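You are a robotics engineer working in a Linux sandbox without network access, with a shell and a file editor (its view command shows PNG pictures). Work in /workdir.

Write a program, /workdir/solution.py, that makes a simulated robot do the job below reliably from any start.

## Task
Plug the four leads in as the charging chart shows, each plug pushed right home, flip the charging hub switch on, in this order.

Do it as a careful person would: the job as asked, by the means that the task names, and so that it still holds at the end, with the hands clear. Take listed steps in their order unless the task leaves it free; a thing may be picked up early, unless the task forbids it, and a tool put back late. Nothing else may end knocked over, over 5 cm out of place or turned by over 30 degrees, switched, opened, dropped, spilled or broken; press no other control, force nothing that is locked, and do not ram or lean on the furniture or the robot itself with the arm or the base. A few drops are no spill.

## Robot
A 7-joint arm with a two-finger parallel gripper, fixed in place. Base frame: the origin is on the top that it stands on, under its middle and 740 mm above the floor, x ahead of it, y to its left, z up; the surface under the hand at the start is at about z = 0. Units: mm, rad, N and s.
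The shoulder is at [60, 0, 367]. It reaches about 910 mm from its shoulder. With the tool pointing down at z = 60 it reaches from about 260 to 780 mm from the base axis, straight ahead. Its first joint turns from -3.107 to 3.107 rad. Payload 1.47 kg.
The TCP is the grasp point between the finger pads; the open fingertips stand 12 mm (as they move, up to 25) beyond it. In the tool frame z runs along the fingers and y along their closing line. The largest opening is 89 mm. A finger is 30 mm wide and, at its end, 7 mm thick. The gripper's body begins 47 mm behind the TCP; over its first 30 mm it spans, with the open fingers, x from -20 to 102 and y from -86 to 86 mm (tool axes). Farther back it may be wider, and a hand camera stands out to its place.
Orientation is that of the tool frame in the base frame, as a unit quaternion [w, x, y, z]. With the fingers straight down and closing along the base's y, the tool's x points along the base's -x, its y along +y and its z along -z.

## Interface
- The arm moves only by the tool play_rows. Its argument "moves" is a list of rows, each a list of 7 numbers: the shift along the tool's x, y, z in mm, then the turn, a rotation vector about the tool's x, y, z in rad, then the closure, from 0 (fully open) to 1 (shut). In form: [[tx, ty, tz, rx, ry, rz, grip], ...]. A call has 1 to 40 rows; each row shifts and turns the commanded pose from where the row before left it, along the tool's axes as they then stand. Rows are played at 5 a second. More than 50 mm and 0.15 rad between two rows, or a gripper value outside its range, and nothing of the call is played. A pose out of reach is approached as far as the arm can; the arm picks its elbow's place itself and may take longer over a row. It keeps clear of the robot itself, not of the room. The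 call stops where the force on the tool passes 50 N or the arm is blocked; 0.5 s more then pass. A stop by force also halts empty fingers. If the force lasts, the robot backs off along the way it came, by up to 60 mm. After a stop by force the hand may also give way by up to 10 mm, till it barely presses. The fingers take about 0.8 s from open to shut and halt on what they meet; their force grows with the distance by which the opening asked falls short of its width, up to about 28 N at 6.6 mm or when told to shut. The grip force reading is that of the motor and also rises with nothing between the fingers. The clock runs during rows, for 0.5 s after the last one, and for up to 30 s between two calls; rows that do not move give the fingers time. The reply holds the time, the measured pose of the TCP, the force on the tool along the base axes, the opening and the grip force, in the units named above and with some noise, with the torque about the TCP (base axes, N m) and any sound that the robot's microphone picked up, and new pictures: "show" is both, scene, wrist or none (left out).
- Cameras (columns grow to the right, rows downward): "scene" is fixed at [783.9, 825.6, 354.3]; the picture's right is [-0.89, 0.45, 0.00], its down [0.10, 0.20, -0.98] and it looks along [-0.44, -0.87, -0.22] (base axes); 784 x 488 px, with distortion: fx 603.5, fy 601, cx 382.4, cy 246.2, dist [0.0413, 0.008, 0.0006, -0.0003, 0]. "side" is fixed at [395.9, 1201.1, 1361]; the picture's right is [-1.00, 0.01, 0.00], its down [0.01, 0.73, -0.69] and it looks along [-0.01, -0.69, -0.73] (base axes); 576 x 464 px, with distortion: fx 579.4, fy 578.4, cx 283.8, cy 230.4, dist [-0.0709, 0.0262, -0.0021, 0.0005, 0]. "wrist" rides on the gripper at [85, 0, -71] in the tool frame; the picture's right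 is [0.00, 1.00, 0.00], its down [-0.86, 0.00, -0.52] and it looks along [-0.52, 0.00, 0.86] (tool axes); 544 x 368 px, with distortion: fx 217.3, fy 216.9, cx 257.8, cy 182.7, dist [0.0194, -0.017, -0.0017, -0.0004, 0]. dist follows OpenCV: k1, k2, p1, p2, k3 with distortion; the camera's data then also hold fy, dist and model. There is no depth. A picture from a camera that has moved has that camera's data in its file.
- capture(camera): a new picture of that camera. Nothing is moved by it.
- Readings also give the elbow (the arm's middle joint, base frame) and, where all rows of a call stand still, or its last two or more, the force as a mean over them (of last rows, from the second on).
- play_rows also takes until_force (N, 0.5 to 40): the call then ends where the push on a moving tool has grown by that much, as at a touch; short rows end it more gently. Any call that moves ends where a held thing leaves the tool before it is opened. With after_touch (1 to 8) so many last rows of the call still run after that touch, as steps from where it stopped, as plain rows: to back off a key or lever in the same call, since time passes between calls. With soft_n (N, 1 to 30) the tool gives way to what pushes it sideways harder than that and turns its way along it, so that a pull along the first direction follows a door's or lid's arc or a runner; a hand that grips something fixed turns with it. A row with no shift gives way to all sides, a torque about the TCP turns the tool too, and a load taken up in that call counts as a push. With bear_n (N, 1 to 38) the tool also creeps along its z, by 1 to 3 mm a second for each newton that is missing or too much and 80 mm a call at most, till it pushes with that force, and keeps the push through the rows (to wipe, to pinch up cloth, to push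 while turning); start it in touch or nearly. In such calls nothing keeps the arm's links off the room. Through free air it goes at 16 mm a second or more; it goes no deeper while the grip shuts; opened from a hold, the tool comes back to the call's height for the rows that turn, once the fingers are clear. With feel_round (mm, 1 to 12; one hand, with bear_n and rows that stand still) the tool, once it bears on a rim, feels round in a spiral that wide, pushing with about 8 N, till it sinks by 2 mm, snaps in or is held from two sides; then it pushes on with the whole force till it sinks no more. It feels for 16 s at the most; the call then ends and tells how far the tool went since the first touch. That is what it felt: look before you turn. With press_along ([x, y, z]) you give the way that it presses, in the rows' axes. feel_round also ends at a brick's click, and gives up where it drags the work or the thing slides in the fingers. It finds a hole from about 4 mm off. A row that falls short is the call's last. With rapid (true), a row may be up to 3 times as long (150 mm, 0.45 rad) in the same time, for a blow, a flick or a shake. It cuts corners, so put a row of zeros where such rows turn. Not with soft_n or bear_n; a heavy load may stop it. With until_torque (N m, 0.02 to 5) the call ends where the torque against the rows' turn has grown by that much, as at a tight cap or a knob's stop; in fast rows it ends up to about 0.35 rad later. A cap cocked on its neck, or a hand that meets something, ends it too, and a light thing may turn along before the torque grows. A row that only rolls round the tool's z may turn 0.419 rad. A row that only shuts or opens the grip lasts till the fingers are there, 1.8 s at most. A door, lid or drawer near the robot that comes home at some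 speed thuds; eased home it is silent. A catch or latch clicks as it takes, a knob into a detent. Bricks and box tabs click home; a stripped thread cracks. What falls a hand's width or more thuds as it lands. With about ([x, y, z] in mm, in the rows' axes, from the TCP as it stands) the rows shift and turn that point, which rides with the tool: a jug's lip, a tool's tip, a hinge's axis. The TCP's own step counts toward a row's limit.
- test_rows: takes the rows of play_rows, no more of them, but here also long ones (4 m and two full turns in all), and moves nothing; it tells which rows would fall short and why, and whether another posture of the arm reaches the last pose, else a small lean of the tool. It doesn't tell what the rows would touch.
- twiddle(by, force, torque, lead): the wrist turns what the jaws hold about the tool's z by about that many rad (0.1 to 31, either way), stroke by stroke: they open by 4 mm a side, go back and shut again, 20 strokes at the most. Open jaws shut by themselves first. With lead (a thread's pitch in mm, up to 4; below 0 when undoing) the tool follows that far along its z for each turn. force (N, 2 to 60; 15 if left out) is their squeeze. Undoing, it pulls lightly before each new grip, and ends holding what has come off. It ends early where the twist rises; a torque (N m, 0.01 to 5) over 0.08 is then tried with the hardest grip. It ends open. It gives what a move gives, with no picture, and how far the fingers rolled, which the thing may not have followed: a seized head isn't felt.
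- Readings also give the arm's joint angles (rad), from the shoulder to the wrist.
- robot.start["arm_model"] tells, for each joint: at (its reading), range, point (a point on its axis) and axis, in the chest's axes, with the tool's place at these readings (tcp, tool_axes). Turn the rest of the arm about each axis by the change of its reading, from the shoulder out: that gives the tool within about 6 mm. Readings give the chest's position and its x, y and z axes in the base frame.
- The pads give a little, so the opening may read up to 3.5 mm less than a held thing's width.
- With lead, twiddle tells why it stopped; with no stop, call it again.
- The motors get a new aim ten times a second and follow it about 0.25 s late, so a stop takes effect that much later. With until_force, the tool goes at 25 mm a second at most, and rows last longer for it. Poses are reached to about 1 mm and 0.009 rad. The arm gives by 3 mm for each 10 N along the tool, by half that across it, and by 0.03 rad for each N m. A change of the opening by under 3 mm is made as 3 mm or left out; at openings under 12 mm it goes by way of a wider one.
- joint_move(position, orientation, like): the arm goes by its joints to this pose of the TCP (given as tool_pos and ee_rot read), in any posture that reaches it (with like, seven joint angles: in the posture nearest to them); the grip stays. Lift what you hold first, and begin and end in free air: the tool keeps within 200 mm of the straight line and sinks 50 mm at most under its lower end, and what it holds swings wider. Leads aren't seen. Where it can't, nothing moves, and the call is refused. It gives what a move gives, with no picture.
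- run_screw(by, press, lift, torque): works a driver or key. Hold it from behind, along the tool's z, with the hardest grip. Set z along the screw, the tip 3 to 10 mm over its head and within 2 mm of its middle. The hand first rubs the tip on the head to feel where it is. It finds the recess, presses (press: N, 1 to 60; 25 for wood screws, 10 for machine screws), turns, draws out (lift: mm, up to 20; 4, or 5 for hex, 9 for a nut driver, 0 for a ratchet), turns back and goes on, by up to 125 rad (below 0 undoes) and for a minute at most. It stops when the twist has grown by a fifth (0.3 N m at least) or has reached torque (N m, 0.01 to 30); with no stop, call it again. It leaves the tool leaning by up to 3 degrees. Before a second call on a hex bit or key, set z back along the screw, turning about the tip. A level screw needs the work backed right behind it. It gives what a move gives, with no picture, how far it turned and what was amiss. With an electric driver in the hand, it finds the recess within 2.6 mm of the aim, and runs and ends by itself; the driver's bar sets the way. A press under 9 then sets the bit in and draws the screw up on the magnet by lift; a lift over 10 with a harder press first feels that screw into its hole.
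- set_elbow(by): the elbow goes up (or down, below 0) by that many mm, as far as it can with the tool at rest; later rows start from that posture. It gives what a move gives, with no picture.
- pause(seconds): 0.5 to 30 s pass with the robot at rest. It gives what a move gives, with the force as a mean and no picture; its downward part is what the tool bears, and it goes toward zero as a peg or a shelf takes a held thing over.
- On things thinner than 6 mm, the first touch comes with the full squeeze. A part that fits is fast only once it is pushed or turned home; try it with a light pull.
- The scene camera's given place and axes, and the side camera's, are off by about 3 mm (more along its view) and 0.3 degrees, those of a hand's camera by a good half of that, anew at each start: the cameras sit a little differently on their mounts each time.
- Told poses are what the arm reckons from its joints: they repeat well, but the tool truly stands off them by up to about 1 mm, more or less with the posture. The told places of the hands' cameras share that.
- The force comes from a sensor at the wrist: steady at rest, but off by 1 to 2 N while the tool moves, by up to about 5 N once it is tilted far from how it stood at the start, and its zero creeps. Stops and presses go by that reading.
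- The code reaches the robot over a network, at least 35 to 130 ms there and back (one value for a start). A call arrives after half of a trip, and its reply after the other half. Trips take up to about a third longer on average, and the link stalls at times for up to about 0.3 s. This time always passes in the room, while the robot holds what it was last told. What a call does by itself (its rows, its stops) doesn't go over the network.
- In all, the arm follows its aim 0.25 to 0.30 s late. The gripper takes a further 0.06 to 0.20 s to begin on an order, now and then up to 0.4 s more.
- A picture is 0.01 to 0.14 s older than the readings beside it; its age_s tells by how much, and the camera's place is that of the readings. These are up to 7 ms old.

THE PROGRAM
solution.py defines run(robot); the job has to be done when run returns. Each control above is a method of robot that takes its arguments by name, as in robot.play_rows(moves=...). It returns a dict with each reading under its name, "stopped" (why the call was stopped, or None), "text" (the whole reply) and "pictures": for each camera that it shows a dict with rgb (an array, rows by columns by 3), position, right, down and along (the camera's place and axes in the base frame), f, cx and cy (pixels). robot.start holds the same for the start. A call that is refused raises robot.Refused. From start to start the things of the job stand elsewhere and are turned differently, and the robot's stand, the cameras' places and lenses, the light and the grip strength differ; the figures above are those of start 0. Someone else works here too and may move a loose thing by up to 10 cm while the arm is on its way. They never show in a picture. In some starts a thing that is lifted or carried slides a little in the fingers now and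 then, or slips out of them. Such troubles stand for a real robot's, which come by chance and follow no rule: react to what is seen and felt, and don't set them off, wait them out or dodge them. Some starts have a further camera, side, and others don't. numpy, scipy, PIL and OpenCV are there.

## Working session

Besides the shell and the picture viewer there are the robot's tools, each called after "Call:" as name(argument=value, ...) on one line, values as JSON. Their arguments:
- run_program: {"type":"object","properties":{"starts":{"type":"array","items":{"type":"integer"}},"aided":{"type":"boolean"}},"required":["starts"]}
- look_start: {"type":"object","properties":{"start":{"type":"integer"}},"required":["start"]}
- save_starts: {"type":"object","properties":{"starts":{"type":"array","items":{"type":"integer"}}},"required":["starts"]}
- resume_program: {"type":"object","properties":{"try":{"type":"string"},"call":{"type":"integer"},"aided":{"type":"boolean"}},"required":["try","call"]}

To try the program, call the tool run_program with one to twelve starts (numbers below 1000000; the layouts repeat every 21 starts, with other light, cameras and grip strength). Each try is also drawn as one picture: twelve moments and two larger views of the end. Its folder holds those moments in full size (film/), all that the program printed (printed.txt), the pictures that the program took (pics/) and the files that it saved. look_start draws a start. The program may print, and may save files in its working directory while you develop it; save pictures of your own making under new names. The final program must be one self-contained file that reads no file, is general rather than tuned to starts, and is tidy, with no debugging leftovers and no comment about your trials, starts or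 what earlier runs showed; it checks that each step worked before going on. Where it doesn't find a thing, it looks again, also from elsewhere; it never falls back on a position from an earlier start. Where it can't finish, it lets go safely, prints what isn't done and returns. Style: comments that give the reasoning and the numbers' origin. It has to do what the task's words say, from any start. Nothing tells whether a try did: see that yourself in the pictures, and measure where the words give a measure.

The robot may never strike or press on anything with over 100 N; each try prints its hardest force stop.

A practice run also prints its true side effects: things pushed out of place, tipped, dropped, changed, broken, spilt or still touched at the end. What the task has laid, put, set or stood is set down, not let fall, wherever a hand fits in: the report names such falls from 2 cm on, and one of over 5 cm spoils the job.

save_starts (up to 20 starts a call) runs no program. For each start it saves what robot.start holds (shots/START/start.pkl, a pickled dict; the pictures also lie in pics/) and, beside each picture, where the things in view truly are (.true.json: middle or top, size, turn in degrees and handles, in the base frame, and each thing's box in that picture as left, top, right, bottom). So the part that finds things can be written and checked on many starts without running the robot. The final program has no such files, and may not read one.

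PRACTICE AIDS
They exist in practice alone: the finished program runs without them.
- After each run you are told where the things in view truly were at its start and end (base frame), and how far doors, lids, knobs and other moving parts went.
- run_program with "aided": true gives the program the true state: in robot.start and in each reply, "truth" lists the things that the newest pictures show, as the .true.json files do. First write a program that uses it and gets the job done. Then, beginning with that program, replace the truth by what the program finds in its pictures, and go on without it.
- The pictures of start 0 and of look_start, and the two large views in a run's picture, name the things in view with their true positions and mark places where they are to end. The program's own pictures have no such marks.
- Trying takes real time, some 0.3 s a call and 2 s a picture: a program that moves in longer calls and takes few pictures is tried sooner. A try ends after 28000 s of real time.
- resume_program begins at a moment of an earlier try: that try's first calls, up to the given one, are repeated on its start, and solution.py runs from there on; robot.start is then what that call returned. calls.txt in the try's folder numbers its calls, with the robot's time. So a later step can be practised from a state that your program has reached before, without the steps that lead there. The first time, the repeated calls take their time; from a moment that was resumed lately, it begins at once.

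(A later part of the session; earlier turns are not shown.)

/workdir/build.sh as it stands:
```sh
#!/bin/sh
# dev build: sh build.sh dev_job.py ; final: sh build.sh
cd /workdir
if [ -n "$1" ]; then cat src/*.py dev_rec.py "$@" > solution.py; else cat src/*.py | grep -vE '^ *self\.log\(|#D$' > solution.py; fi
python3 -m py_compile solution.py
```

```bash
cd /workdir; sed -n 1,380p src/h_work.py
```

```text
# ---------------------------------------------------------------- the job

ATTEMPTS = 60           # for all plugs together; each needs one, and one more for each time that it is laid out
LEAD_REACH = 370.0      # a plug can lie this far from its lead's other socket: 440 of cable, less the bends
PULL_LIMIT = 4.5        # a carry stops at this pull; a plug may come out of its socket from 5 N on
FLAT = 0.6              # a plug that lies flat is gripped to within this of its width; a turn of 5 degrees adds as much
EMPTY = 0.8             # shut on nothing the fingers read 0.4 at most; on a cable, which they squash, 1.2 or more
GRIP_PUSH = 19.0        # pushed harder than about 27 N, a plug slides in the fingers
FAR_PUSH = 13.0         # at full stretch it may slide from 17 N on, and the arm then lunges and tilts it
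FULL_PUSH = 41.0        # plugs need up to 35 N and some for friction; the robot stops by itself at 50
SAG = 0.7               # a held plug hangs about this much lower than reckoned
DRIFT = 0.6             # as it pushes, the stretched arm drifts this far down and toward the row's end
ROLLS = (0.0, 0.25, 0.45, 0.6, 0.75)    # of the hand about a plug's axis, where it cannot reach upright
# Aims at a socket, as (left, up) from its measured place. A flat plug is rubbed on the face round each of them; the
# height is the least sure measure. A round plug would turn in the fingers from that, but it goes in from 2.5 off.
FLAT_AIMS = ((0, 0), (0, 2.5), (0, -2.5))
ROUND_AIMS = ((0, 0), (-1.5, -2.6), (-1.5, 2.6), (3, 0), (-3, 0), (1.5, -2.6), (1.5, 2.6))


class Job(Worker):

    # ---- taking and laying down

    def can_take(self, grasp):
        return (self.clearance([grasp.raised(0), grasp.raised(HOVER / 2)], grasp.opening) > 2
                and self.clearance([grasp.raised(HOVER)], grasp.opening) > 8
                and self.arm.kinematics.posture(*grasp.raised(HOVER)) is not None)

    def lower_fingers(self, grasp, stand_off):
        """Lowers the open fingers till they feel the table; they may end that much above it."""
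        arm = self.arm
        arm.opening = grasp.opening
        arm.move([grasp.raised(HOVER), grasp.raised(45)])
        arm.move([grasp.raised(18)], until_force=3)
        self.settle(grasp.raised(16))
        arm.touch_down(21)
        felt = arm.place[2] - grasp.place[2] + grasp.table + 0.7        # the arm gives by that much at the touch
        self.log("touch", (arm.place - grasp.place) @ frame(grasp.yaw), arm.force, arm.stopped)
        if abs(felt - self.table) < 2:
            self.touches.append(felt)
        elif felt - self.table > stand_off:
            arm.move([grasp.raised(HOVER)])
            raise Trouble("a finger landed on something")
        arm.shift(0.7 * UP)

    def shut_flat(self, grasp, high):
        """Shuts the fingers that much above the table and presses the plug down flat. Gives the tool's pose."""
        arm = self.arm
        place, axes = arm.place, arm.axes
        floor = place[2]
        if high:
            arm.shift(high * UP)
        arm.grip(0.0)
        self.log("gap", arm.gap, high)
        # The pads hold a plug as it lay, even by its corners, until it slides between them: at about 27 N.
        for force in (24, 34) if high and arm.gap > grasp.width - 2 else ():
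            arm.shift(-(arm.place[2] - floor + 18) * UP, step=0.7, until_force=force)
            arm.shift(6 * UP)
            arm.touch_down(9)
            self.log("pressed", arm.gap, force, arm.place[2] - floor)
            place = np.r_[place[:2], arm.place[2] + 0.5]
            if arm.place[2] < floor + 1.5:
                break
        return place, axes

    def grip_sides(self, grasp, high):
        """Gets a plug flat between the pads and gives the tool's pose; None, with open fingers, if it won't lie so."""
        arm = self.arm
        self.lower_fingers(grasp, 2.5)
        low, pose = (arm.place, arm.aim_axes), self.shut_flat(grasp, high)
        for _ in range(3):
            over = arm.gap - grasp.width
            if over < FLAT:
                break
            arm.grip(grasp.opening)
            arm.move([low], step=2, until_force=4)
            # Held by its corners: each mm too much is about 2.5 that one edge stands up; 2 more are left to press.
            pose = self.shut_flat(grasp, min(2.5 * over + 2, 7.0))
        if abs(arm.gap - grasp.width) < FLAT:
            return pose
        arm.move([low], step=2, until_force=2.5)
        self.let_go(grasp.opening + 2)
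        return None

    def let_go(self, opening):
        self.arm.grip(opening)
        self.arm.shift(-22 * self.arm.axes[:, 2])
        self.rise(45)

    def lower_and_let_go(self, rise=0.7):
        self.arm.touch_down(self.arm.place[2] - self.table)
        self.arm.shift(rise * UP)
        self.let_go(self.arm.gap + 9)
        self.come_free()

    def come_free(self):
        """Frees a finger from a loop of cable, which slips off once the hand has given way to its pull."""
        arm = self.arm
        for _ in range(3):
            pull = arm.force * [1, 1, 0]
            if np.linalg.norm(pull) < 3:        # a free hand that leans reads up to 2
                break
            slack = (arm.aim + 35 * unit(pull), arm.aim_axes)
            if self.clearance([slack]) > 4:
                arm.move([slack], until_force=3)
            arm.shift(30 * UP, until_force=3)
            self.log("come free", pull, arm.force, arm.stopped)

    def lift(self, grasp, plug, view):
        """Lifts what is held; from under a lead it is first drawn out backward."""
        front = np.linalg.norm(plug.place[:2] - grasp.point[:2]) + plug.shape.tip
        ahead = plane_grid(np.r_[plug.at(plug.shape.tip)[:2], self.table + 8], -heading(plug.yaw),
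                           heading(plug.yaw + np.pi / 2), np.arange(-2, min(max(front - 10, 16), 36)), np.arange(-13, 14))
        away = (grasp.place + 6 * UP - (min(front, 45) + 12) * heading(plug.yaw), grasp.axes)
        if (view.sample(view.leads, ahead) * plug.beside(view, ahead)).sum() > 20 and self.clearance([away]) > 3:
            self.log("draw out")
            self.arm.move([away], until_force=PULL_LIMIT)
        return self.arm.shift((grasp.place[2] + CARRY - 5 - self.arm.aim[2]) * UP, until_force=PULL_LIMIT)

    def anchor(self, socket):
        """The socket that holds the other end of this socket's lead; None while that end is loose."""
        return next((s for s in self.station.sockets if s.colour == socket.colour and s.filled and s is not socket), None)

    def open_places(self, socket, plug, pivot, by_cable, least, overview):
        """Shifts and spins of the hand, best first, that bring a plug to free table with its cable straight behind it.

        Pushed back into its own cable a plug ends up tilted, so it is drawn away from a pivot on that cable.
        By the cable, the fingers hold the pivot itself and the plug is dragged along behind."""
        station, anchor = self.station, self.anchor(socket)
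        clutter = overview.leads - 0.6 * overview.layers[plug.colour] + 0.15 * (1 - overview.free)
        options = []
        for reach, way in itertools.product(least + np.array([0, 25, 50, 85, 130, 190, 260]), np.arange(16) * np.pi / 8):
            shift = reach * heading(way)
            line = (plug.middle - pivot.point + (-shift if by_cable else shift)) * [1, 1, 0]
            yaw = pivot.yaw + wrap(yaw_of(line) - pivot.yaw)
            if by_cable:
                middle, spin = pivot.point + shift + pivot.run * unit(line), yaw - pivot.yaw
                slack, taut = 2 * (pivot.run + least - np.linalg.norm(line)), (pivot.point + shift, pivot.run)
            else:
                middle, spin = plug.middle + shift, yaw - plug.yaw
                slack, taut = pivot.run + 10 - np.linalg.norm(line), (middle, 0)
            around = level_grid(np.r_[middle[:2], self.table + 2], yaw, np.arange(-36, 29, 2), np.arange(-26, 27, 2))
            (left, out, _), radius = station.local(middle), np.linalg.norm(middle[:2])
            limits = [80 - out, out - 320, 330 - radius, radius - 700]
            if anchor:      # on its own socket's side of the anchor, the cable need not cross itself again
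                start, end = station.local(anchor.place)[0], station.local(socket.place)[0]
                limits += [np.linalg.norm(taut[0] - anchor.place) + taut[1] - LEAD_REACH,
                           0.1 * (30 - np.sign(end - start) * (left - start))]
            cost = (4 * overview.sample(clutter, around).sum() + 5 * np.maximum(limits, 0).sum()
                    + 2 * max(slack, 0) + 0.2 * reach + 12 * abs(spin) + 100 * by_cable * max(abs(spin) - 1.2, 0)
                    + 150 * max(0.0, 1.0 - abs(wrap(yaw - yaw_of(middle) - 1.6))))  # the last joint's range ends there
            most = 1.6 if by_cable else 2.8
            next_grasp = Grasp(middle - 6 * heading(yaw), yaw, plug.shape.width, 3.0, self.table)
            options.append((cost, shift, np.clip(spin, -most, most), next_grasp))
        return [option[1:] for option in sorted(options, key=lambda option: option[0])]

    def lay_down(self, socket, plug, pivot, by_cable, least, overview, roll=0.0):
        """Carries what is held to a place where the plug can be taken well, rolls it if asked, and lets go."""
        arm = self.arm
        tips = arm.aim + (finger_reach(arm.gap) - 8) * arm.aim_axes[:, 2]
        for shift, spin, next_grasp in self.open_places(socket, plug, pivot, by_cable, least, overview)[:50]:
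            rolled = turn(spin * UP) @ turn(roll * heading(plug.yaw))
            over = tips + shift + rolled @ (arm.aim - tips)
            down = over - (tips[2] - self.table - 8 - 14 * abs(roll)) * UP
            # Coming down on a slope takes up the cable that was lifted, which would else arch behind the plug.
            slope = (0 if by_cable else 30) * heading(plug.yaw + spin)
            poses = [(place, rolled @ arm.aim_axes) for place in (over - slope, down + 12 * UP, down)]
            if (self.clearance(along_path((arm.aim, arm.aim_axes), poses)[1:]) > 2 and self.can_take(next_grasp)
                    and arm.reaches(poses)):
                self.log("lay down", self.station.axes @ shift, spin, roll, pivot.run)
                arm.move(poses[:2], until_force=PULL_LIMIT)
                break
        else:   #D
            self.log("no place", arm.joints, arm.why[:300])
        self.lower_and_let_go(0.7 + 4 * abs(roll))
        socket.balks = 0

    def take_anyhow(self, socket, plug, spots):
        """Shuts the fingers on the best of these (spot, cost) that they fit at; gives the grasp and its spot."""
        tilts = ((0, 0), (0.2, 0), (-0.2, 0), (0.4, 0), (-0.4, 0), (0, 0.2), (0, -0.2))
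        options, barred = [], []
        for (spot, cost), spare, flip, (lean, roll) in itertools.product(spots, (5, 3), (0, np.pi), tilts):
            if roll and (spot.run or spare > 3):        # rolled fingers don't get low enough for a cable
                continue
            low_corner = -25 * lean * heading(spot.yaw + flip)      # leaning fingers pinch with that corner only
            width = CABLE if spot.run else plug.width
            grasp = Grasp(spot.point - low_corner, spot.yaw + flip, width, spare, self.table, lean, roll)
            cost += grasp.litter(spot.view, plug) + flip + 5 - spare + 15 * abs(lean) + 30 * abs(roll)
            cost += 15 * sum(np.linalg.norm(grasp.point - tried) < 12 for tried in socket.tried)
            options.append((cost, grasp, spot))
        for cost, grasp, spot in sorted(options, key=lambda option: option[0]):
            if len(barred) > 4 or any(grasp.is_like(other) for other in barred) or not self.can_take(grasp):
                continue
            self.log("lay out", cost, round(grasp.width), np.linalg.norm(grasp.point - plug.place))
            socket.tried.append(grasp.point)
            self.arm.opening = grasp.opening
            try:
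                self.travel(*grasp.raised(HOVER))
            except Trouble:
                barred.append(grasp)
                continue
            self.lower_fingers(grasp, 7.0)
            self.arm.grip(0.0)
            self.log("gap", self.arm.gap)
            if self.holding():
                return grasp, spot
            self.let_go(grasp.opening)
            raise Trouble("the fingers caught nothing")
        raise Trouble("the hand does not fit at the plug")

    def draw_from_under(self, socket, plug, under, views):
        """Takes the cable beyond the lead that it runs under, and pulls till the plug has come through."""
        cable = follow_cable([under.view, *views], plug, self.table, under.run + 130)
        _, spot = self.take_anyhow(socket, plug, [(spot, 0.2 * spot.run) for spot in cable if spot.run > under.run + 20])
        self.arm.shift((CARRY - 5) * UP, until_force=PULL_LIMIT)
        # The plug trails from the crossing, and the lead on top of it is dragged along for a while.
        self.lay_down(socket, plug.moved(under.point - plug.middle), spot, True, 70.0, views[-1])

    def bend_anew(self, anchor):
        """Lifts a plug that is held on edge over its lead's seated end, till the cable is just taut, and brings it back.

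        A cable keeps a bend and lies with it flat. The new bend is in the plug's flat, so the plug lies flat too."""
        arm, station = self.arm, self.station
        start, foot = (arm.aim, arm.aim_axes), anchor.place - (BODY + 15) * station.inward
        ways = [unit(UP + 0.27 * heading(station.yaw + np.pi + aside)) for aside in (0, -0.7, 0.7, -1.3, 1.3)]
        for way, spin in itertools.product(sorted(ways, key=lambda way: way @ (foot - arm.aim)), (0, 0.7, -0.7)):
            poses = [(foot + length * way, turn(spin * UP) @ start[1]) for length in (280, 480)]
            if self.clearance(along_path(start, poses)) > 5 and arm.reaches(poses):
                if arm.move(poses[:1], until_force=PULL_LIMIT):
                    arm.move(poses[1:], until_force=3)
                    self.log("CAGE", arm.force, np.linalg.norm(arm.place - foot))
                    arm.move(poses[:1], until_force=PULL_LIMIT)
                arm.move([start], until_force=PULL_LIMIT)
                return

    def lay_out(self, socket, plug, view, overview):
        """Takes a plug that lies badly wherever the fingers fit, by its body or its cable, and lays it in the open."""
        cable = follow_cable([view, overview], plug, self.table, 260)
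        spots = [(Spot(plug.at(-back), plug.yaw, 0, view), 0.3 * abs(back - HOLD_AT)) for back in (HOLD_AT, 4, 12, 27)]
        spots += [(spot, 6 + 0.15 * spot.run + 40 * bool(plug.roll)) for spot in cable[1:]]
        if socket.balks > 1:    # buried or misread: dragged by any free part of its cable, it comes out of the heap
            spots += [(spot, 10 + 0.1 * spot.run) for spot in open_stretches(view, plug, self.table)]
        grasp, spot = self.take_anyhow(socket, plug, spots)
        start, gap, roll = self.arm.aim, self.arm.gap, 0.0
        rolled = not spot.run and not plug.shape.round and 8 < gap and abs(gap - plug.shape.width) > FLAT
        if rolled:
            # On edge or cornerwise: a straightened cable rights it. If not, it is rolled over, each way in turn.
            roll = (0.0, 0.7, -0.7)[socket.tumbles % 3]
            socket.tumbles += 1
        self.lift(grasp, plug, view)
        if rolled and socket.tumbles > 3 and not roll and gap < plug.shape.width and self.anchor(socket):
            self.bend_anew(self.anchor(socket))
        moved = (self.arm.aim - start) * [1, 1, 0]
        by_cable = spot.run > 80        # a shorter end of cable carries its plug stiffly
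        run = spot.run + (190 if rolled else 100)
        if by_cable:
            pivot = spot._replace(point=spot.point + moved)
        else:
            last = min(cable or [Spot(plug.middle, plug.yaw, 0, view)], key=lambda spot: abs(spot.run - run))
            lost = max(spot.run + 70 - last.run, 0)     # out of sight, the cable is taken to go straight on
            pivot = Spot(last.point - lost * heading(last.yaw), last.yaw, last.run + lost, view)
        self.lay_down(socket, plug.moved(moved), pivot, by_cable, 90.0 if rolled else 45.0, overview, roll)

    def put_back(self, socket, held, overview):
        """Lays a held plug on free table, to be taken afresh."""
        arm = self.arm
        if arm.gap < 3:
            return self.let_go(held.shape.width + 9)
        arm.shift((self.table + CARRY - held.front(arm)[2]) * UP, until_force=PULL_LIMIT)
        plug = held.plug(arm)
        upright = held.tool_pose(plug.place, frame(plug.yaw))
        for out in (0, 60, 120, 180):       # a hand that is rolled to reach far has to come nearer first
            pose = upright[0] - out * unit(plug.place * [1, 1, 0]), upright[1]
            if self.clearance([pose]) > 2 and arm.reaches([pose]):
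                arm.move([pose], until_force=PULL_LIMIT)
                break
        plug = held.plug(arm)
        anchor = self.anchor(socket)
        behind = plug.at(-140) if anchor is None else (plug.at(-140) + anchor.place - 120 * self.station.inward) / 2
        line = (plug.middle - behind) * [1, 1, 0]
        pivot = Spot(behind, plug.yaw + wrap(yaw_of(line) - plug.yaw), np.linalg.norm(line), overview)
        self.lay_down(socket, plug, pivot, False, 0.0, overview)

    # ---- carrying and pushing home

    def before(self, socket, held, out, left=0.0, up=0.0, roll=0.0):
        """The tool's pose with the plug's tip that far out from its socket."""
        front = socket.place + np.array([left, out + held.shape.tip, up + self.table + SAG]) @ self.station.axes
        return held.tool_pose(front, frame(self.station.yaw, roll))

    def route(self, socket, held, start):
        """A clear way for the arm from the lifted plug to its socket, with the roll and the tip's last distance."""
        short = wrap(self.station.yaw - yaw_of(start[1] @ held.axes[:, 0]))
        # The last joint turns against the yaw; where its range ends, the hand goes round the long way.
        sweeps = sorted((short, short - np.sign(short) * 2 * np.pi),
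                        key=lambda sweep: max(abs(self.arm.joints[6] - sweep), 3.0))
        cramped = socket.is_cramped
        rolls = self.rolls(socket.place, ROLLS if held.shape.round else ROLLS[:1])
        detours = [-wide * self.station.inward for wide in (0, 70, 140)] + [90 * self.off_foot(socket.place)] * cramped
        for sweep, roll, out in itertools.product(sweeps, rolls, (10, 6, 3) if cramped else (10,)):
            over = self.before(socket, held, out if cramped else out + 4, up=CARRY - SOCKET_HEIGHT, roll=roll)
            ends = [over, self.before(socket, held, out, roll=roll)]
            half = turn(sweep / 2 * UP) @ start[1]
            for by in detours:
                poses = [(start[0] + by, start[1]), ((start[0] + over[0]) / 2 + by, half), (over[0] + by, over[1])] + ends
                if self.clearance(along_path(start, poses[:-1]), held.shape.width, held.points()) < 4:
                    continue
                if self.arm.reaches([start] + poses + [self.before(socket, held, -held.shape.tip - 22, roll=roll)]):
                    self.log("route", np.degrees(sweep), roll, out, self.station.axes @ by)
                    return poses, roll, out
        raise Trouble("no way to the socket")

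    def settle(self, pose):
        """Moves till the measured pose is the one asked for: pushes leave the robot's aim a little off."""
        arm = self.arm
        arm.move([pose], step=10)
        for _ in range(2):
            miss = pose[0] - arm.place
            if np.linalg.norm(miss) < 0.8:
                break
            arm.shift(0.7 * miss)

    def push(self, limit, play, give_up):
        """Pushes inward in small steps till the snap or the limit, then eases off; yields to side loads by up to play.

        A plug that is 4 degrees off jams, and the stretched arm sags and twists by as much: each step makes that good."""
        arm, inward, rest = self.arm, self.station.inward, self.arm.force
        across = self.station.axes[[0, 2]]
        # The arm gives by 0.3 mm for each newton at 500 from its shoulder, and by the lever's square elsewhere.
        gain = 0.2 * min(np.linalg.norm((arm.place - arm.kinematics.points[1])[:2]) / 500, 1.1) ** 2
        first, first_axes, aim_axes = arm.place, arm.axes, arm.aim_axes
        arm.shift(22 * inward, step=2, until_force=4)
        for _ in range(22):
            force, stray = arm.force - rest, across @ (arm.place - first)
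            push = -force @ inward
            self.log("  push", round(self.station.local(arm.place)[1], 1), self.station.axes @ force, stray, arm.sounds)
            if arm.heard("snap") or push > limit or give_up(push):
                break
            give = np.clip(gain * across @ force, -play - stray, play - stray)
            arm.move([(arm.aim + 2.5 * inward + np.clip(give, -1.0, 1.0) @ across,
                       arm.aim_axes @ turn(0.7 * turn_between(arm.axes, first_axes)))])
        arm.move([(arm.place, aim_axes)], step=8)
        self.ease_off(rest)

    def ease_off(self, rest):
        """Backs off till the force is near its rest: a push that is left over throws the hand forward when it lets go."""
        for _ in range(8):
            if (rest - self.arm.force) @ self.station.inward < 5:
                break
            self.arm.shift(-4 * self.station.inward)

    def feel_for_socket(self):
        """Has the robot rub the tip round on the face, in a spiral that finds a socket from 3 off; True if it sank in."""
        arm, rest = self.arm, self.arm.force
        arm.play(arm.rows([(arm.aim, arm.aim_axes)] * 2), bear_n=9, feel_round=4,
                 press_along=[*map(float, arm.axes.T @ self.station.inward)])
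        sank = "it sank" in (arm.stopped or "")
        if "left the tool" in (arm.stopped or ""):
            raise Trouble("the plug has slipped")
        self.log("feel", sank, self.station.axes @ (arm.force - rest), arm.sounds, (arm.stopped or "")[17:90])
        self.ease_off(rest)
        arm.aim, arm.aim_axes = arm.place, arm.axes     # the robot has moved its own aim
        return sank

    def enter(self, socket, held, roll, out):
        """Gets the tip into its socket, feeling for it where it meets the face, and pushes as the grip allows.

        Gives the tool's pose for taking the plug again."""
        arm, station = self.arm, self.station
        # The stiff arm near its base has to yield to the socket; the stretched one does, and has to be kept in line.
        limit, plays, drift = (GRIP_PUSH, (3.0, 3.0), 0.0) if socket.is_near else (FAR_PUSH, (1.5, 0.3), DRIFT)

        def depth():
            return (held.front(arm) - socket.place) @ station.inward + held.shape.tip

        def stuck(push):    # a tip that has entered goes on by 2 mm or more as the push grows to 11 N
            if push > 2.5:
                depths.append(depth())
```

```bash
cd /workdir; sed -n 380,730p src/h_work.py; cat src/i_run.py
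```

```text
                depths.append(depth())
            return depth() > held.shape.tip + 3 or (push > 11 and not entered())

        def entered():
            return arm.heard("snap") or (bool(depths) and depths[-1] > min(depths[0] + 1.3, 2.5))

        for aside, higher in ROUND_AIMS if held.shape.round else FLAT_AIMS:
            left, up = aside - drift * np.sign(station.left @ socket.place), higher + drift
            self.settle(self.before(socket, held, min(out, 6), left, up, roll))
            arm.sounds, depths = "", []
            self.log("try", left, up, self.station.local(arm.place)[1] + depth())
            self.push(limit, plays[0], stuck)
            if not entered():
                if held.shape.round:
                    continue
                sank = self.feel_for_socket()
                depths.append(depth())
                self.log("felt", np.array(depths), station.axes @ (arm.place - self.before(socket, held, 0, roll=roll)[0]))
                if not sank and not entered():
                    continue
                left, _, up = station.axes @ (arm.place - self.before(socket, held, 0, roll=roll)[0])
                aside = np.clip(left, -3, 3)
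            socket.aside = aside
            if not arm.heard("snap"):       # easing off has freed the side loads that jam a plug
                self.log("caught")
                self.push(limit + 2, plays[1], lambda push: depth() > held.shape.tip + 3)
            # The hand may have slid along the plug, so its own place counts only near the reckoned one.
            place, axes = self.before(socket, held, -held.shape.tip, left, up, roll)
            place = place + np.clip(station.axes @ (arm.place - place), -1.5, 1.5) @ station.axes
            return place - 2 * station.inward + 3 * axes[:, 2], axes        # off the face, and deeper for a sure hold
        self.settle(self.before(socket, held, out, roll=roll))
        raise Trouble("the tip did not find its socket")

    def push_from_behind(self, socket):
        """Pushes a plug that sticks in its socket by its shoulders, with the fingers either side of the cable."""
        arm, station = self.arm, self.station
        behind = socket.place + [socket.aside, socket.shape.tip + BODY + 5 + FINGER_HALF, self.table] @ station.axes
        arm.grip(socket.shape.width + 9)
        for roll, lean in itertools.product(self.rolls(socket.place, ROLLS), (0.06, LEAN, -0.08)):
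            axes = tool_frame(station.yaw, lean, roll)
            place = behind - (finger_reach(0) - 7.5) * axes[:, 2]
            if np.linalg.norm(place - arm.place) > 55:
                try:
                    self.travel(place + 55 * UP, axes)
                except Trouble:
                    continue
            if arm.reaches([(place - 3 * station.inward, axes), (place + 40 * station.inward, axes)]):
                break
        else:
            raise Trouble("no room behind the plug")
        self.log("behind", roll, lean)
        arm.move([(place, axes)], until_force=6)
        self.settle((place, axes))
        arm.grip(7.0)       # the strain relief is 7 thick at the body
        arm.sounds = ""
        arm.shift(22 * station.inward, step=2, until_force=3)
        arm.move([(arm.place - station.inward, axes)])
        arm.grip(0.0)       # fingers that are not shut hard get prised open by the shoulders
        self.log("on the relief", arm.gap, station.local(arm.place)[1])
        if arm.gap > 9.5:
            raise Trouble("the fingers did not get behind the plug")
        self.push(FULL_PUSH, 0.0, lambda push: arm.gap > 9.5 or station.local(arm.place)[1] < BODY + FINGER_HALF - 6)

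    def check_hold(self, held):
        """Makes sure that the plug sits in the fingers as it did; gives the picture."""
        arm = self.arm
        for again in range(3):
            if again:       # what lies behind the plug may have misled the last picture
                step = 8 * UP - 30 * self.station.inward
                is_clear = self.clearance([(arm.aim + step, arm.aim_axes)]) > 4
                arm.shift(step if is_clear else 10 * UP, until_force=PULL_LIMIT)
            view = self.look()
            slide = held.slide(view)
            self.log("slide", slide, arm.gap)
            # A plug that sits well shows its ends within 4 pixels of these offsets, whatever the light.
            if np.abs(slide - [-0.7, -1.3]).max() < 5 and arm.gap > held.shape.width - 3:
                return view
        raise Trouble("the plug has slipped")

    def routed_grasp(self, socket, plug, spare):
        """The grasp fixes the hand's lean at the socket: gives one from which there is a way, if possible a roomy one."""
        found = None
        for lean in (LEAN, *LESS_LEANS) if socket.is_cramped else (LEAN,):
            grasp = Grasp(plug.at(-HOLD_AT), plug.yaw, plug.shape.width, spare, self.table, lean)
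            with contextlib.suppress(Trouble):
                _, _, out = self.route(socket, Held(plug, grasp.place, grasp.axes), grasp.raised(CARRY - 5))
                found = grasp
                if out > 3:
                    break
        return found

    def pick_up(self, socket, plug, view):
        """Takes a plug for plugging in; None if it does not lie well for that."""
        arm = self.arm
        grasps = [Grasp(plug.at(-HOLD_AT), plug.yaw, plug.shape.width, spare, self.table) for spare in (5.0, 3.0)]
        litter = [grasp.litter(view, plug) for grasp in grasps]
        self.log("litter", np.array(litter))
        grasp = grasps[1] if litter[0] > litter[1] + 3 else grasps[0]
        bearable = 25 if socket.tumbles else 10     # a plug that lies cornerwise shows beyond its outline
        if min(litter) > bearable or plug.misfit > 0.3 or plug.roll or not self.can_take(grasp):
            return None
        arm.opening = grasp.opening
        try:
            self.travel(*grasp.raised(HOVER), may_flip=socket.is_near)
        except Trouble:
            return None
        again = plug.fitted([self.look()])
        self.log("hover", again)
        if again.misfit > 0.4 or np.linalg.norm(again.middle - plug.middle) > 12:
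            raise Trouble("the plug has been moved")
        # The slanting view shifts a raised plug along its length, so that comes from the view from above.
        rise = (again.place - plug.place) @ heading(plug.yaw)
        if rise > 4:
            return None
        high = bool(plug.dip) * (plug.at(-HOLD_AT)[2] - self.table - plug.shape.height / 2 + 1)
        plug = again.moved(-rise * heading(plug.yaw)).resting(self.table, 0.0)
        hover, spare = grasp.raised(HOVER), grasp.spare
        grasp = self.routed_grasp(socket, plug, spare)
        if grasp is None and socket.is_cramped:     # with its elbow upright, the arm folds up closer to its base
            self.travel(*hover, joints=arm.kinematics.posture(*hover, swivels=(0.1,)))
            grasp = self.routed_grasp(socket, plug, spare)
        pose = grasp and self.grip_sides(grasp, high)
        if pose is None:
            return None
        self.lift(grasp, plug, view)
        return Held(plug, *pose)

    def plug_in(self, socket, plug, overview):
        arm = self.arm
        plug, view = self.examine(socket, plug)
        # While the lead's other end is loose, that end comes through by itself from under what lies farther off.
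        under = socket.drawn < 3 and self.underpass(plug, view, overview, 330 if self.anchor(socket) else 130)
        if under:
            self.log("under", under.run, self.station.local(under.point))
            socket.drawn += 1
            return self.draw_from_under(socket, plug, under, [view, overview])
        held = None if socket.balks % 3 == 2 else self.pick_up(socket, plug, view)     # twice in vain: lay it elsewhere
        if held is None:
            socket.failures += 1
            return self.lay_out(socket, plug, view, overview)
        self.held = held    #D
        try:
            self.check_hold(held)
            lifted, socket.posture = (arm.aim, arm.aim_axes), arm.joints
            poses, roll, out = self.route(socket, held, lifted)
            if not arm.move(poses, until_force=PULL_LIMIT):
                self.log(arm.stopped, arm.force)
                raise Trouble("the lead is caught")
            view = self.check_hold(held)
            # Seen between the fingers the socket's side offset is exact; its height is better known from the table.
            seen = spot_socket(view, self.station, socket, 4.5)
            aside = 0.0 if seen is None else np.clip((seen - socket.place) @ self.station.left, -2.5, 2.5)
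            self.log("seen", None if seen is None else self.station.axes @ (seen - socket.place))
            socket.place = socket.place + aside * self.station.left
            place, axes = self.enter(socket, held, roll, out)
        except Trouble:
            self.put_back(socket, held, overview)
            raise
        socket.filled, socket.latched, socket.pushes = True, False, 0
        socket.way = [lifted, *poses[:-1], (place + 28 * UP, axes), (place, axes)]
        self.finish(socket, arm.heard("snap"))
        if not socket.home:
            self.finish(socket)
        if not socket.home and socket.jams < 4:
            self.take_out(socket, held, overview)

    def finish(self, socket, snapped=False):
        """Pushes a plug that sticks in its socket right home, unless it has snapped in already, and leaves it."""
        try:
            if not snapped:
                socket.pushes += 1
                self.push_from_behind(socket)
            if socket.latched and not self.arm.heard("snap"):
                # It only looked short: the row's ends may stand 3 nearer than they were seen from afar.
                socket.place = socket.place - 1.5 * self.station.inward
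            socket.home = socket.latched = socket.latched or self.arm.heard("snap")
            self.log("finish", socket.name, socket.home)
        finally:
            self.let_go(socket.shape.width + 9)
            self.arm.sounds = ""

    def take_again(self, socket, spare):
        """Shuts the fingers on a plug in its socket. They come the way that it came, which the arm is known to manage."""
        arm = self.arm
        self.travel(*socket.way[0], joints=socket.posture)
        arm.grip(socket.shape.width + 2 * spare)
        if arm.move(socket.way[1:], until_force=PULL_LIMIT):
            arm.grip(0.0)
            if abs(arm.gap - socket.shape.width) < 3:
                return
        self.let_go(socket.shape.width + 2 * spare)
        raise Trouble("the fingers did not get round the plug")

    def square_up(self, socket):
        """Straightens a plug that sits askew between the pads, and presses it against its seat once more."""
        socket.squarings += 1
        self.take_again(socket, 10.0)
        self.push(12.0, 0.0, lambda push: False)
        self.let_go(socket.shape.width + 9)

    def take_out(self, socket, held, overview):
        """Draws a plug that has jammed short of home out again, and lays it down to be taken afresh."""
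        arm = self.arm
        socket.jams += 1
        self.take_again(socket, 4.5)
        rest, stretch = arm.force, 12 if socket.is_near else 40     # what the arm gives under a pull of 25 N
        arm.shift(-(socket.shape.tip + stretch) * self.station.inward, step=2)
        self.log("taken out", arm.gap, arm.sounds, arm.force, arm.stopped)
        # If the pull lasts or the plug slides out of the fingers, it has latched unheard.
        socket.filled = socket.latched = (arm.force - rest) @ self.station.inward > 8 or arm.gap < socket.shape.width - 3
        if socket.filled:
            arm.move([(arm.place, arm.aim_axes)], step=8)
            return self.let_go(socket.shape.width + 9)
        self.put_back(socket, held, overview)

    # ---- the whole job

    def check(self, sockets):
        """Looks down on plugs that should be in, and notes those that are out or not right home."""
        for group in ([s for s in sockets if s in self.station.ports],
                      [s for s in sockets if self.station.local(s.place)[0] > HUB_HALF],
                      [s for s in sockets if self.station.local(s.place)[0] < -HUB_HALF]):
            if not group:
                continue
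            left = self.station.local(np.mean([s.place for s in group], 0))[0]
            views = (self.look_at_row(left - back * np.sign(left), out, up, 0.0)
                     for back, out, up in ((0, 125, 200), (60, 130, 220), (120, 140, 260)))
            outs = {}
            for view in filter(None, views):
                outs.update({socket: self.stands_out(socket, view) for socket in group})
                group = [socket for socket in group if outs[socket] is None or outs[socket] > 3.5]
                if not group:
                    break
            for socket, out in outs.items():
                if socket in group:
                    socket.filled, socket.home = out is not None, False

    def next_plug(self, last):
        """Goes lead by lead, those next to the row first, since later cables pass over them.

        The hub's end goes first: that is the shorter way, and it doesn't take a cable across itself."""
        sockets = self.station.sockets
        begun = [s for s in sockets if not s.filled and s.failures < 5 and last and s.colour == last.colour]
        found = self.survey(lambda sure: bool(begun) and sure.issuperset(begun))
        if not found:
            raise Trouble("no loose plug is in sight")

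        def cost(socket):
            plug, view = found[socket]
            litter = Grasp(plug.at(-HOLD_AT), plug.yaw, plug.shape.width, 3.0, self.table).litter(view, plug)
            row = plane_grid(self.station.at(0, -8, HUB_TOP), self.station.left, self.station.inward,
                             np.arange(-380, 380, 2.0), np.arange(0, 8, 2.0))
            draped = (view.sample(view.layers[socket.colour], row) > 0.8).sum() > 3
            lead = [found[s][0] for s in found if s.colour == socket.colour]
            ahead = [self.station.axes @ (other.middle - socket.place) for other in lead if other is not plug]
            buries = any(abs(left) < 45 and out < 130 for left, out, _ in ahead)    # its cable would cover the other plug
            return (0.5 * min(litter, 100) + 100 * plug.misfit + 30 * max(socket.failures - 4, 0) - 100 * draped
                    - 200 * (socket in begun) - 30 * (socket in self.station.ports) + 60 * buries
                    + 0.6 * np.mean([self.station.local(other.middle)[1] for other in lead]))

        socket = min(found, key=cost)
        self.log("next", socket.name, {s.name[-7:]: round(cost(s)) for s in found})
        return socket, *found[socket]

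    def holding(self):
        return self.arm.opening == 0 and self.arm.gap > EMPTY

    def plug_all(self):
        """True once all eight plugs have snapped home and are seen to be so."""
        sockets, last = self.station.sockets, None
        self.arm.grip(WIDE.width + 10)
        for _ in range(ATTEMPTS):
            socket = None
            try:
                if self.arm.heard("pop") or all(s.home for s in sockets):
                    self.arm.sounds = ""
                    self.check([s for s in sockets if s.filled])
                short = [s for s in sockets if s.filled and not s.home and s.pushes < 6]
                askew = [s for s in sockets if s.home and s.askew and s.squarings < 2]
                if short:
                    self.check(short[:1])
                    if short[0].filled:
                        self.finish(short[0])
                elif not all(s.filled for s in sockets):
                    socket, plug, overview = self.next_plug(last)
                    last = socket
                    self.plug_in(socket, plug, overview)
                elif askew:
                    self.square_up(askew[0])
                else:
                    break
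            except (*MISHAPS, self.arm.robot.Refused):
                self.log("TROUBLE", __import__("traceback").format_exc())
                if socket:
                    socket.failures += 1
                    socket.balks += 1
                if self.holding():
                    self.lower_and_let_go()
        return all(s.home for s in sockets)

    def rocker_shown(self):
        """How many pixels of the red rocker the camera sees."""
        view = self.look()
        tint = chroma(cv2.GaussianBlur(view.rgb, (0, 0), 0.7), self.white)
        red = (np.abs(np.angle(tint)) < 0.25) & (np.abs(tint) > 0.45)
        corners = np.array(list(itertools.product((-14, 14), (-18, 18), (-8, 4)))) + SWITCH_AT
        shown = inside(view.pixel(corners @ self.station.axes + self.station.origin), np.argwhere(red)[:, ::-1]) > 0
        self.log("rocker", shown.sum())
        return shown.sum()

    def switch_on(self):
        """Presses the rocker's raised near end down with the edge of the shut fingers; True once it stays down."""
        arm = self.arm
        arm.grip(0.0)
        axes = tool_frame(self.station.yaw, 0.4)
        place = self.station.at(*SWITCH_AT + [0, 9, 1 + self.table]) - axes @ [FINGER_HALF, 0, finger_reach(0)]
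        clear = place + 60 * UP - 40 * self.station.inward, axes
        self.travel(*clear)
        off = self.rocker_shown()
        for out in (0, 2, -1.5, 3.5):       # pressing this end again can never switch it off
            arm.move([(place + 15 * UP, axes)])
            self.settle((place + 5 * UP - out * self.station.inward, axes))
            arm.sounds, rest = "", arm.force[2]
            arm.shift(-10 * UP, step=0.5, until_force=1.5)
            touch = arm.place[2]
            for _ in range(24):
                push, sunk = arm.force[2] - rest, touch - arm.place[2]
                self.log("switch", self.station.axes @ (arm.place - place), arm.force, arm.sounds)
                # Its end sinks by 3 and clicks on the way; it may need 35 N. At its stop the push grows again.
                if push > 40 or (push > 8 and sunk > 1.5 and arm.heard("click")):
                    break
                arm.shift(-1.2 * UP)
            arm.move([(place + 15 * UP, axes), clear])
            if self.rocker_shown() > 1.15 * off:   # tipped toward the camera, it shows 30 % more
                return True
        return False

    def withdraw(self):
        """Sets down what is held and takes the hand clear of everything."""
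        if self.holding():
            self.lower_and_let_go()
        if self.arm.place[2] < 200:
            self.rise(200 - self.arm.place[2])


def run(robot):
    job, switched = Job(robot), False
    try:
        job.learn_station()
        switched = job.plug_all() and job.switch_on()       # the hub stays off unless every plug is home
    except (*MISHAPS, robot.Refused) as trouble:
        print(f"Stopped: {trouble}.")
    job.withdraw()
    if not switched:
        sockets = job.station.sockets if job.station else []
        missing = [f"the plug of {socket.name}" for socket in sockets if not socket.home] if sockets else ["all plugs"]
        print("Not done: " + ", ".join(missing + ["the hub's switch"]) + ".")
```

```bash
cd /workdir; sh build.sh; python3 -c "import ast;ast.parse(open('solution.py').read())"; grep -c "self.log\|#D" solution.py; cp solution.py solution_060.py; rm -rf src_060; cp -r src src_060
```

```text
0
```

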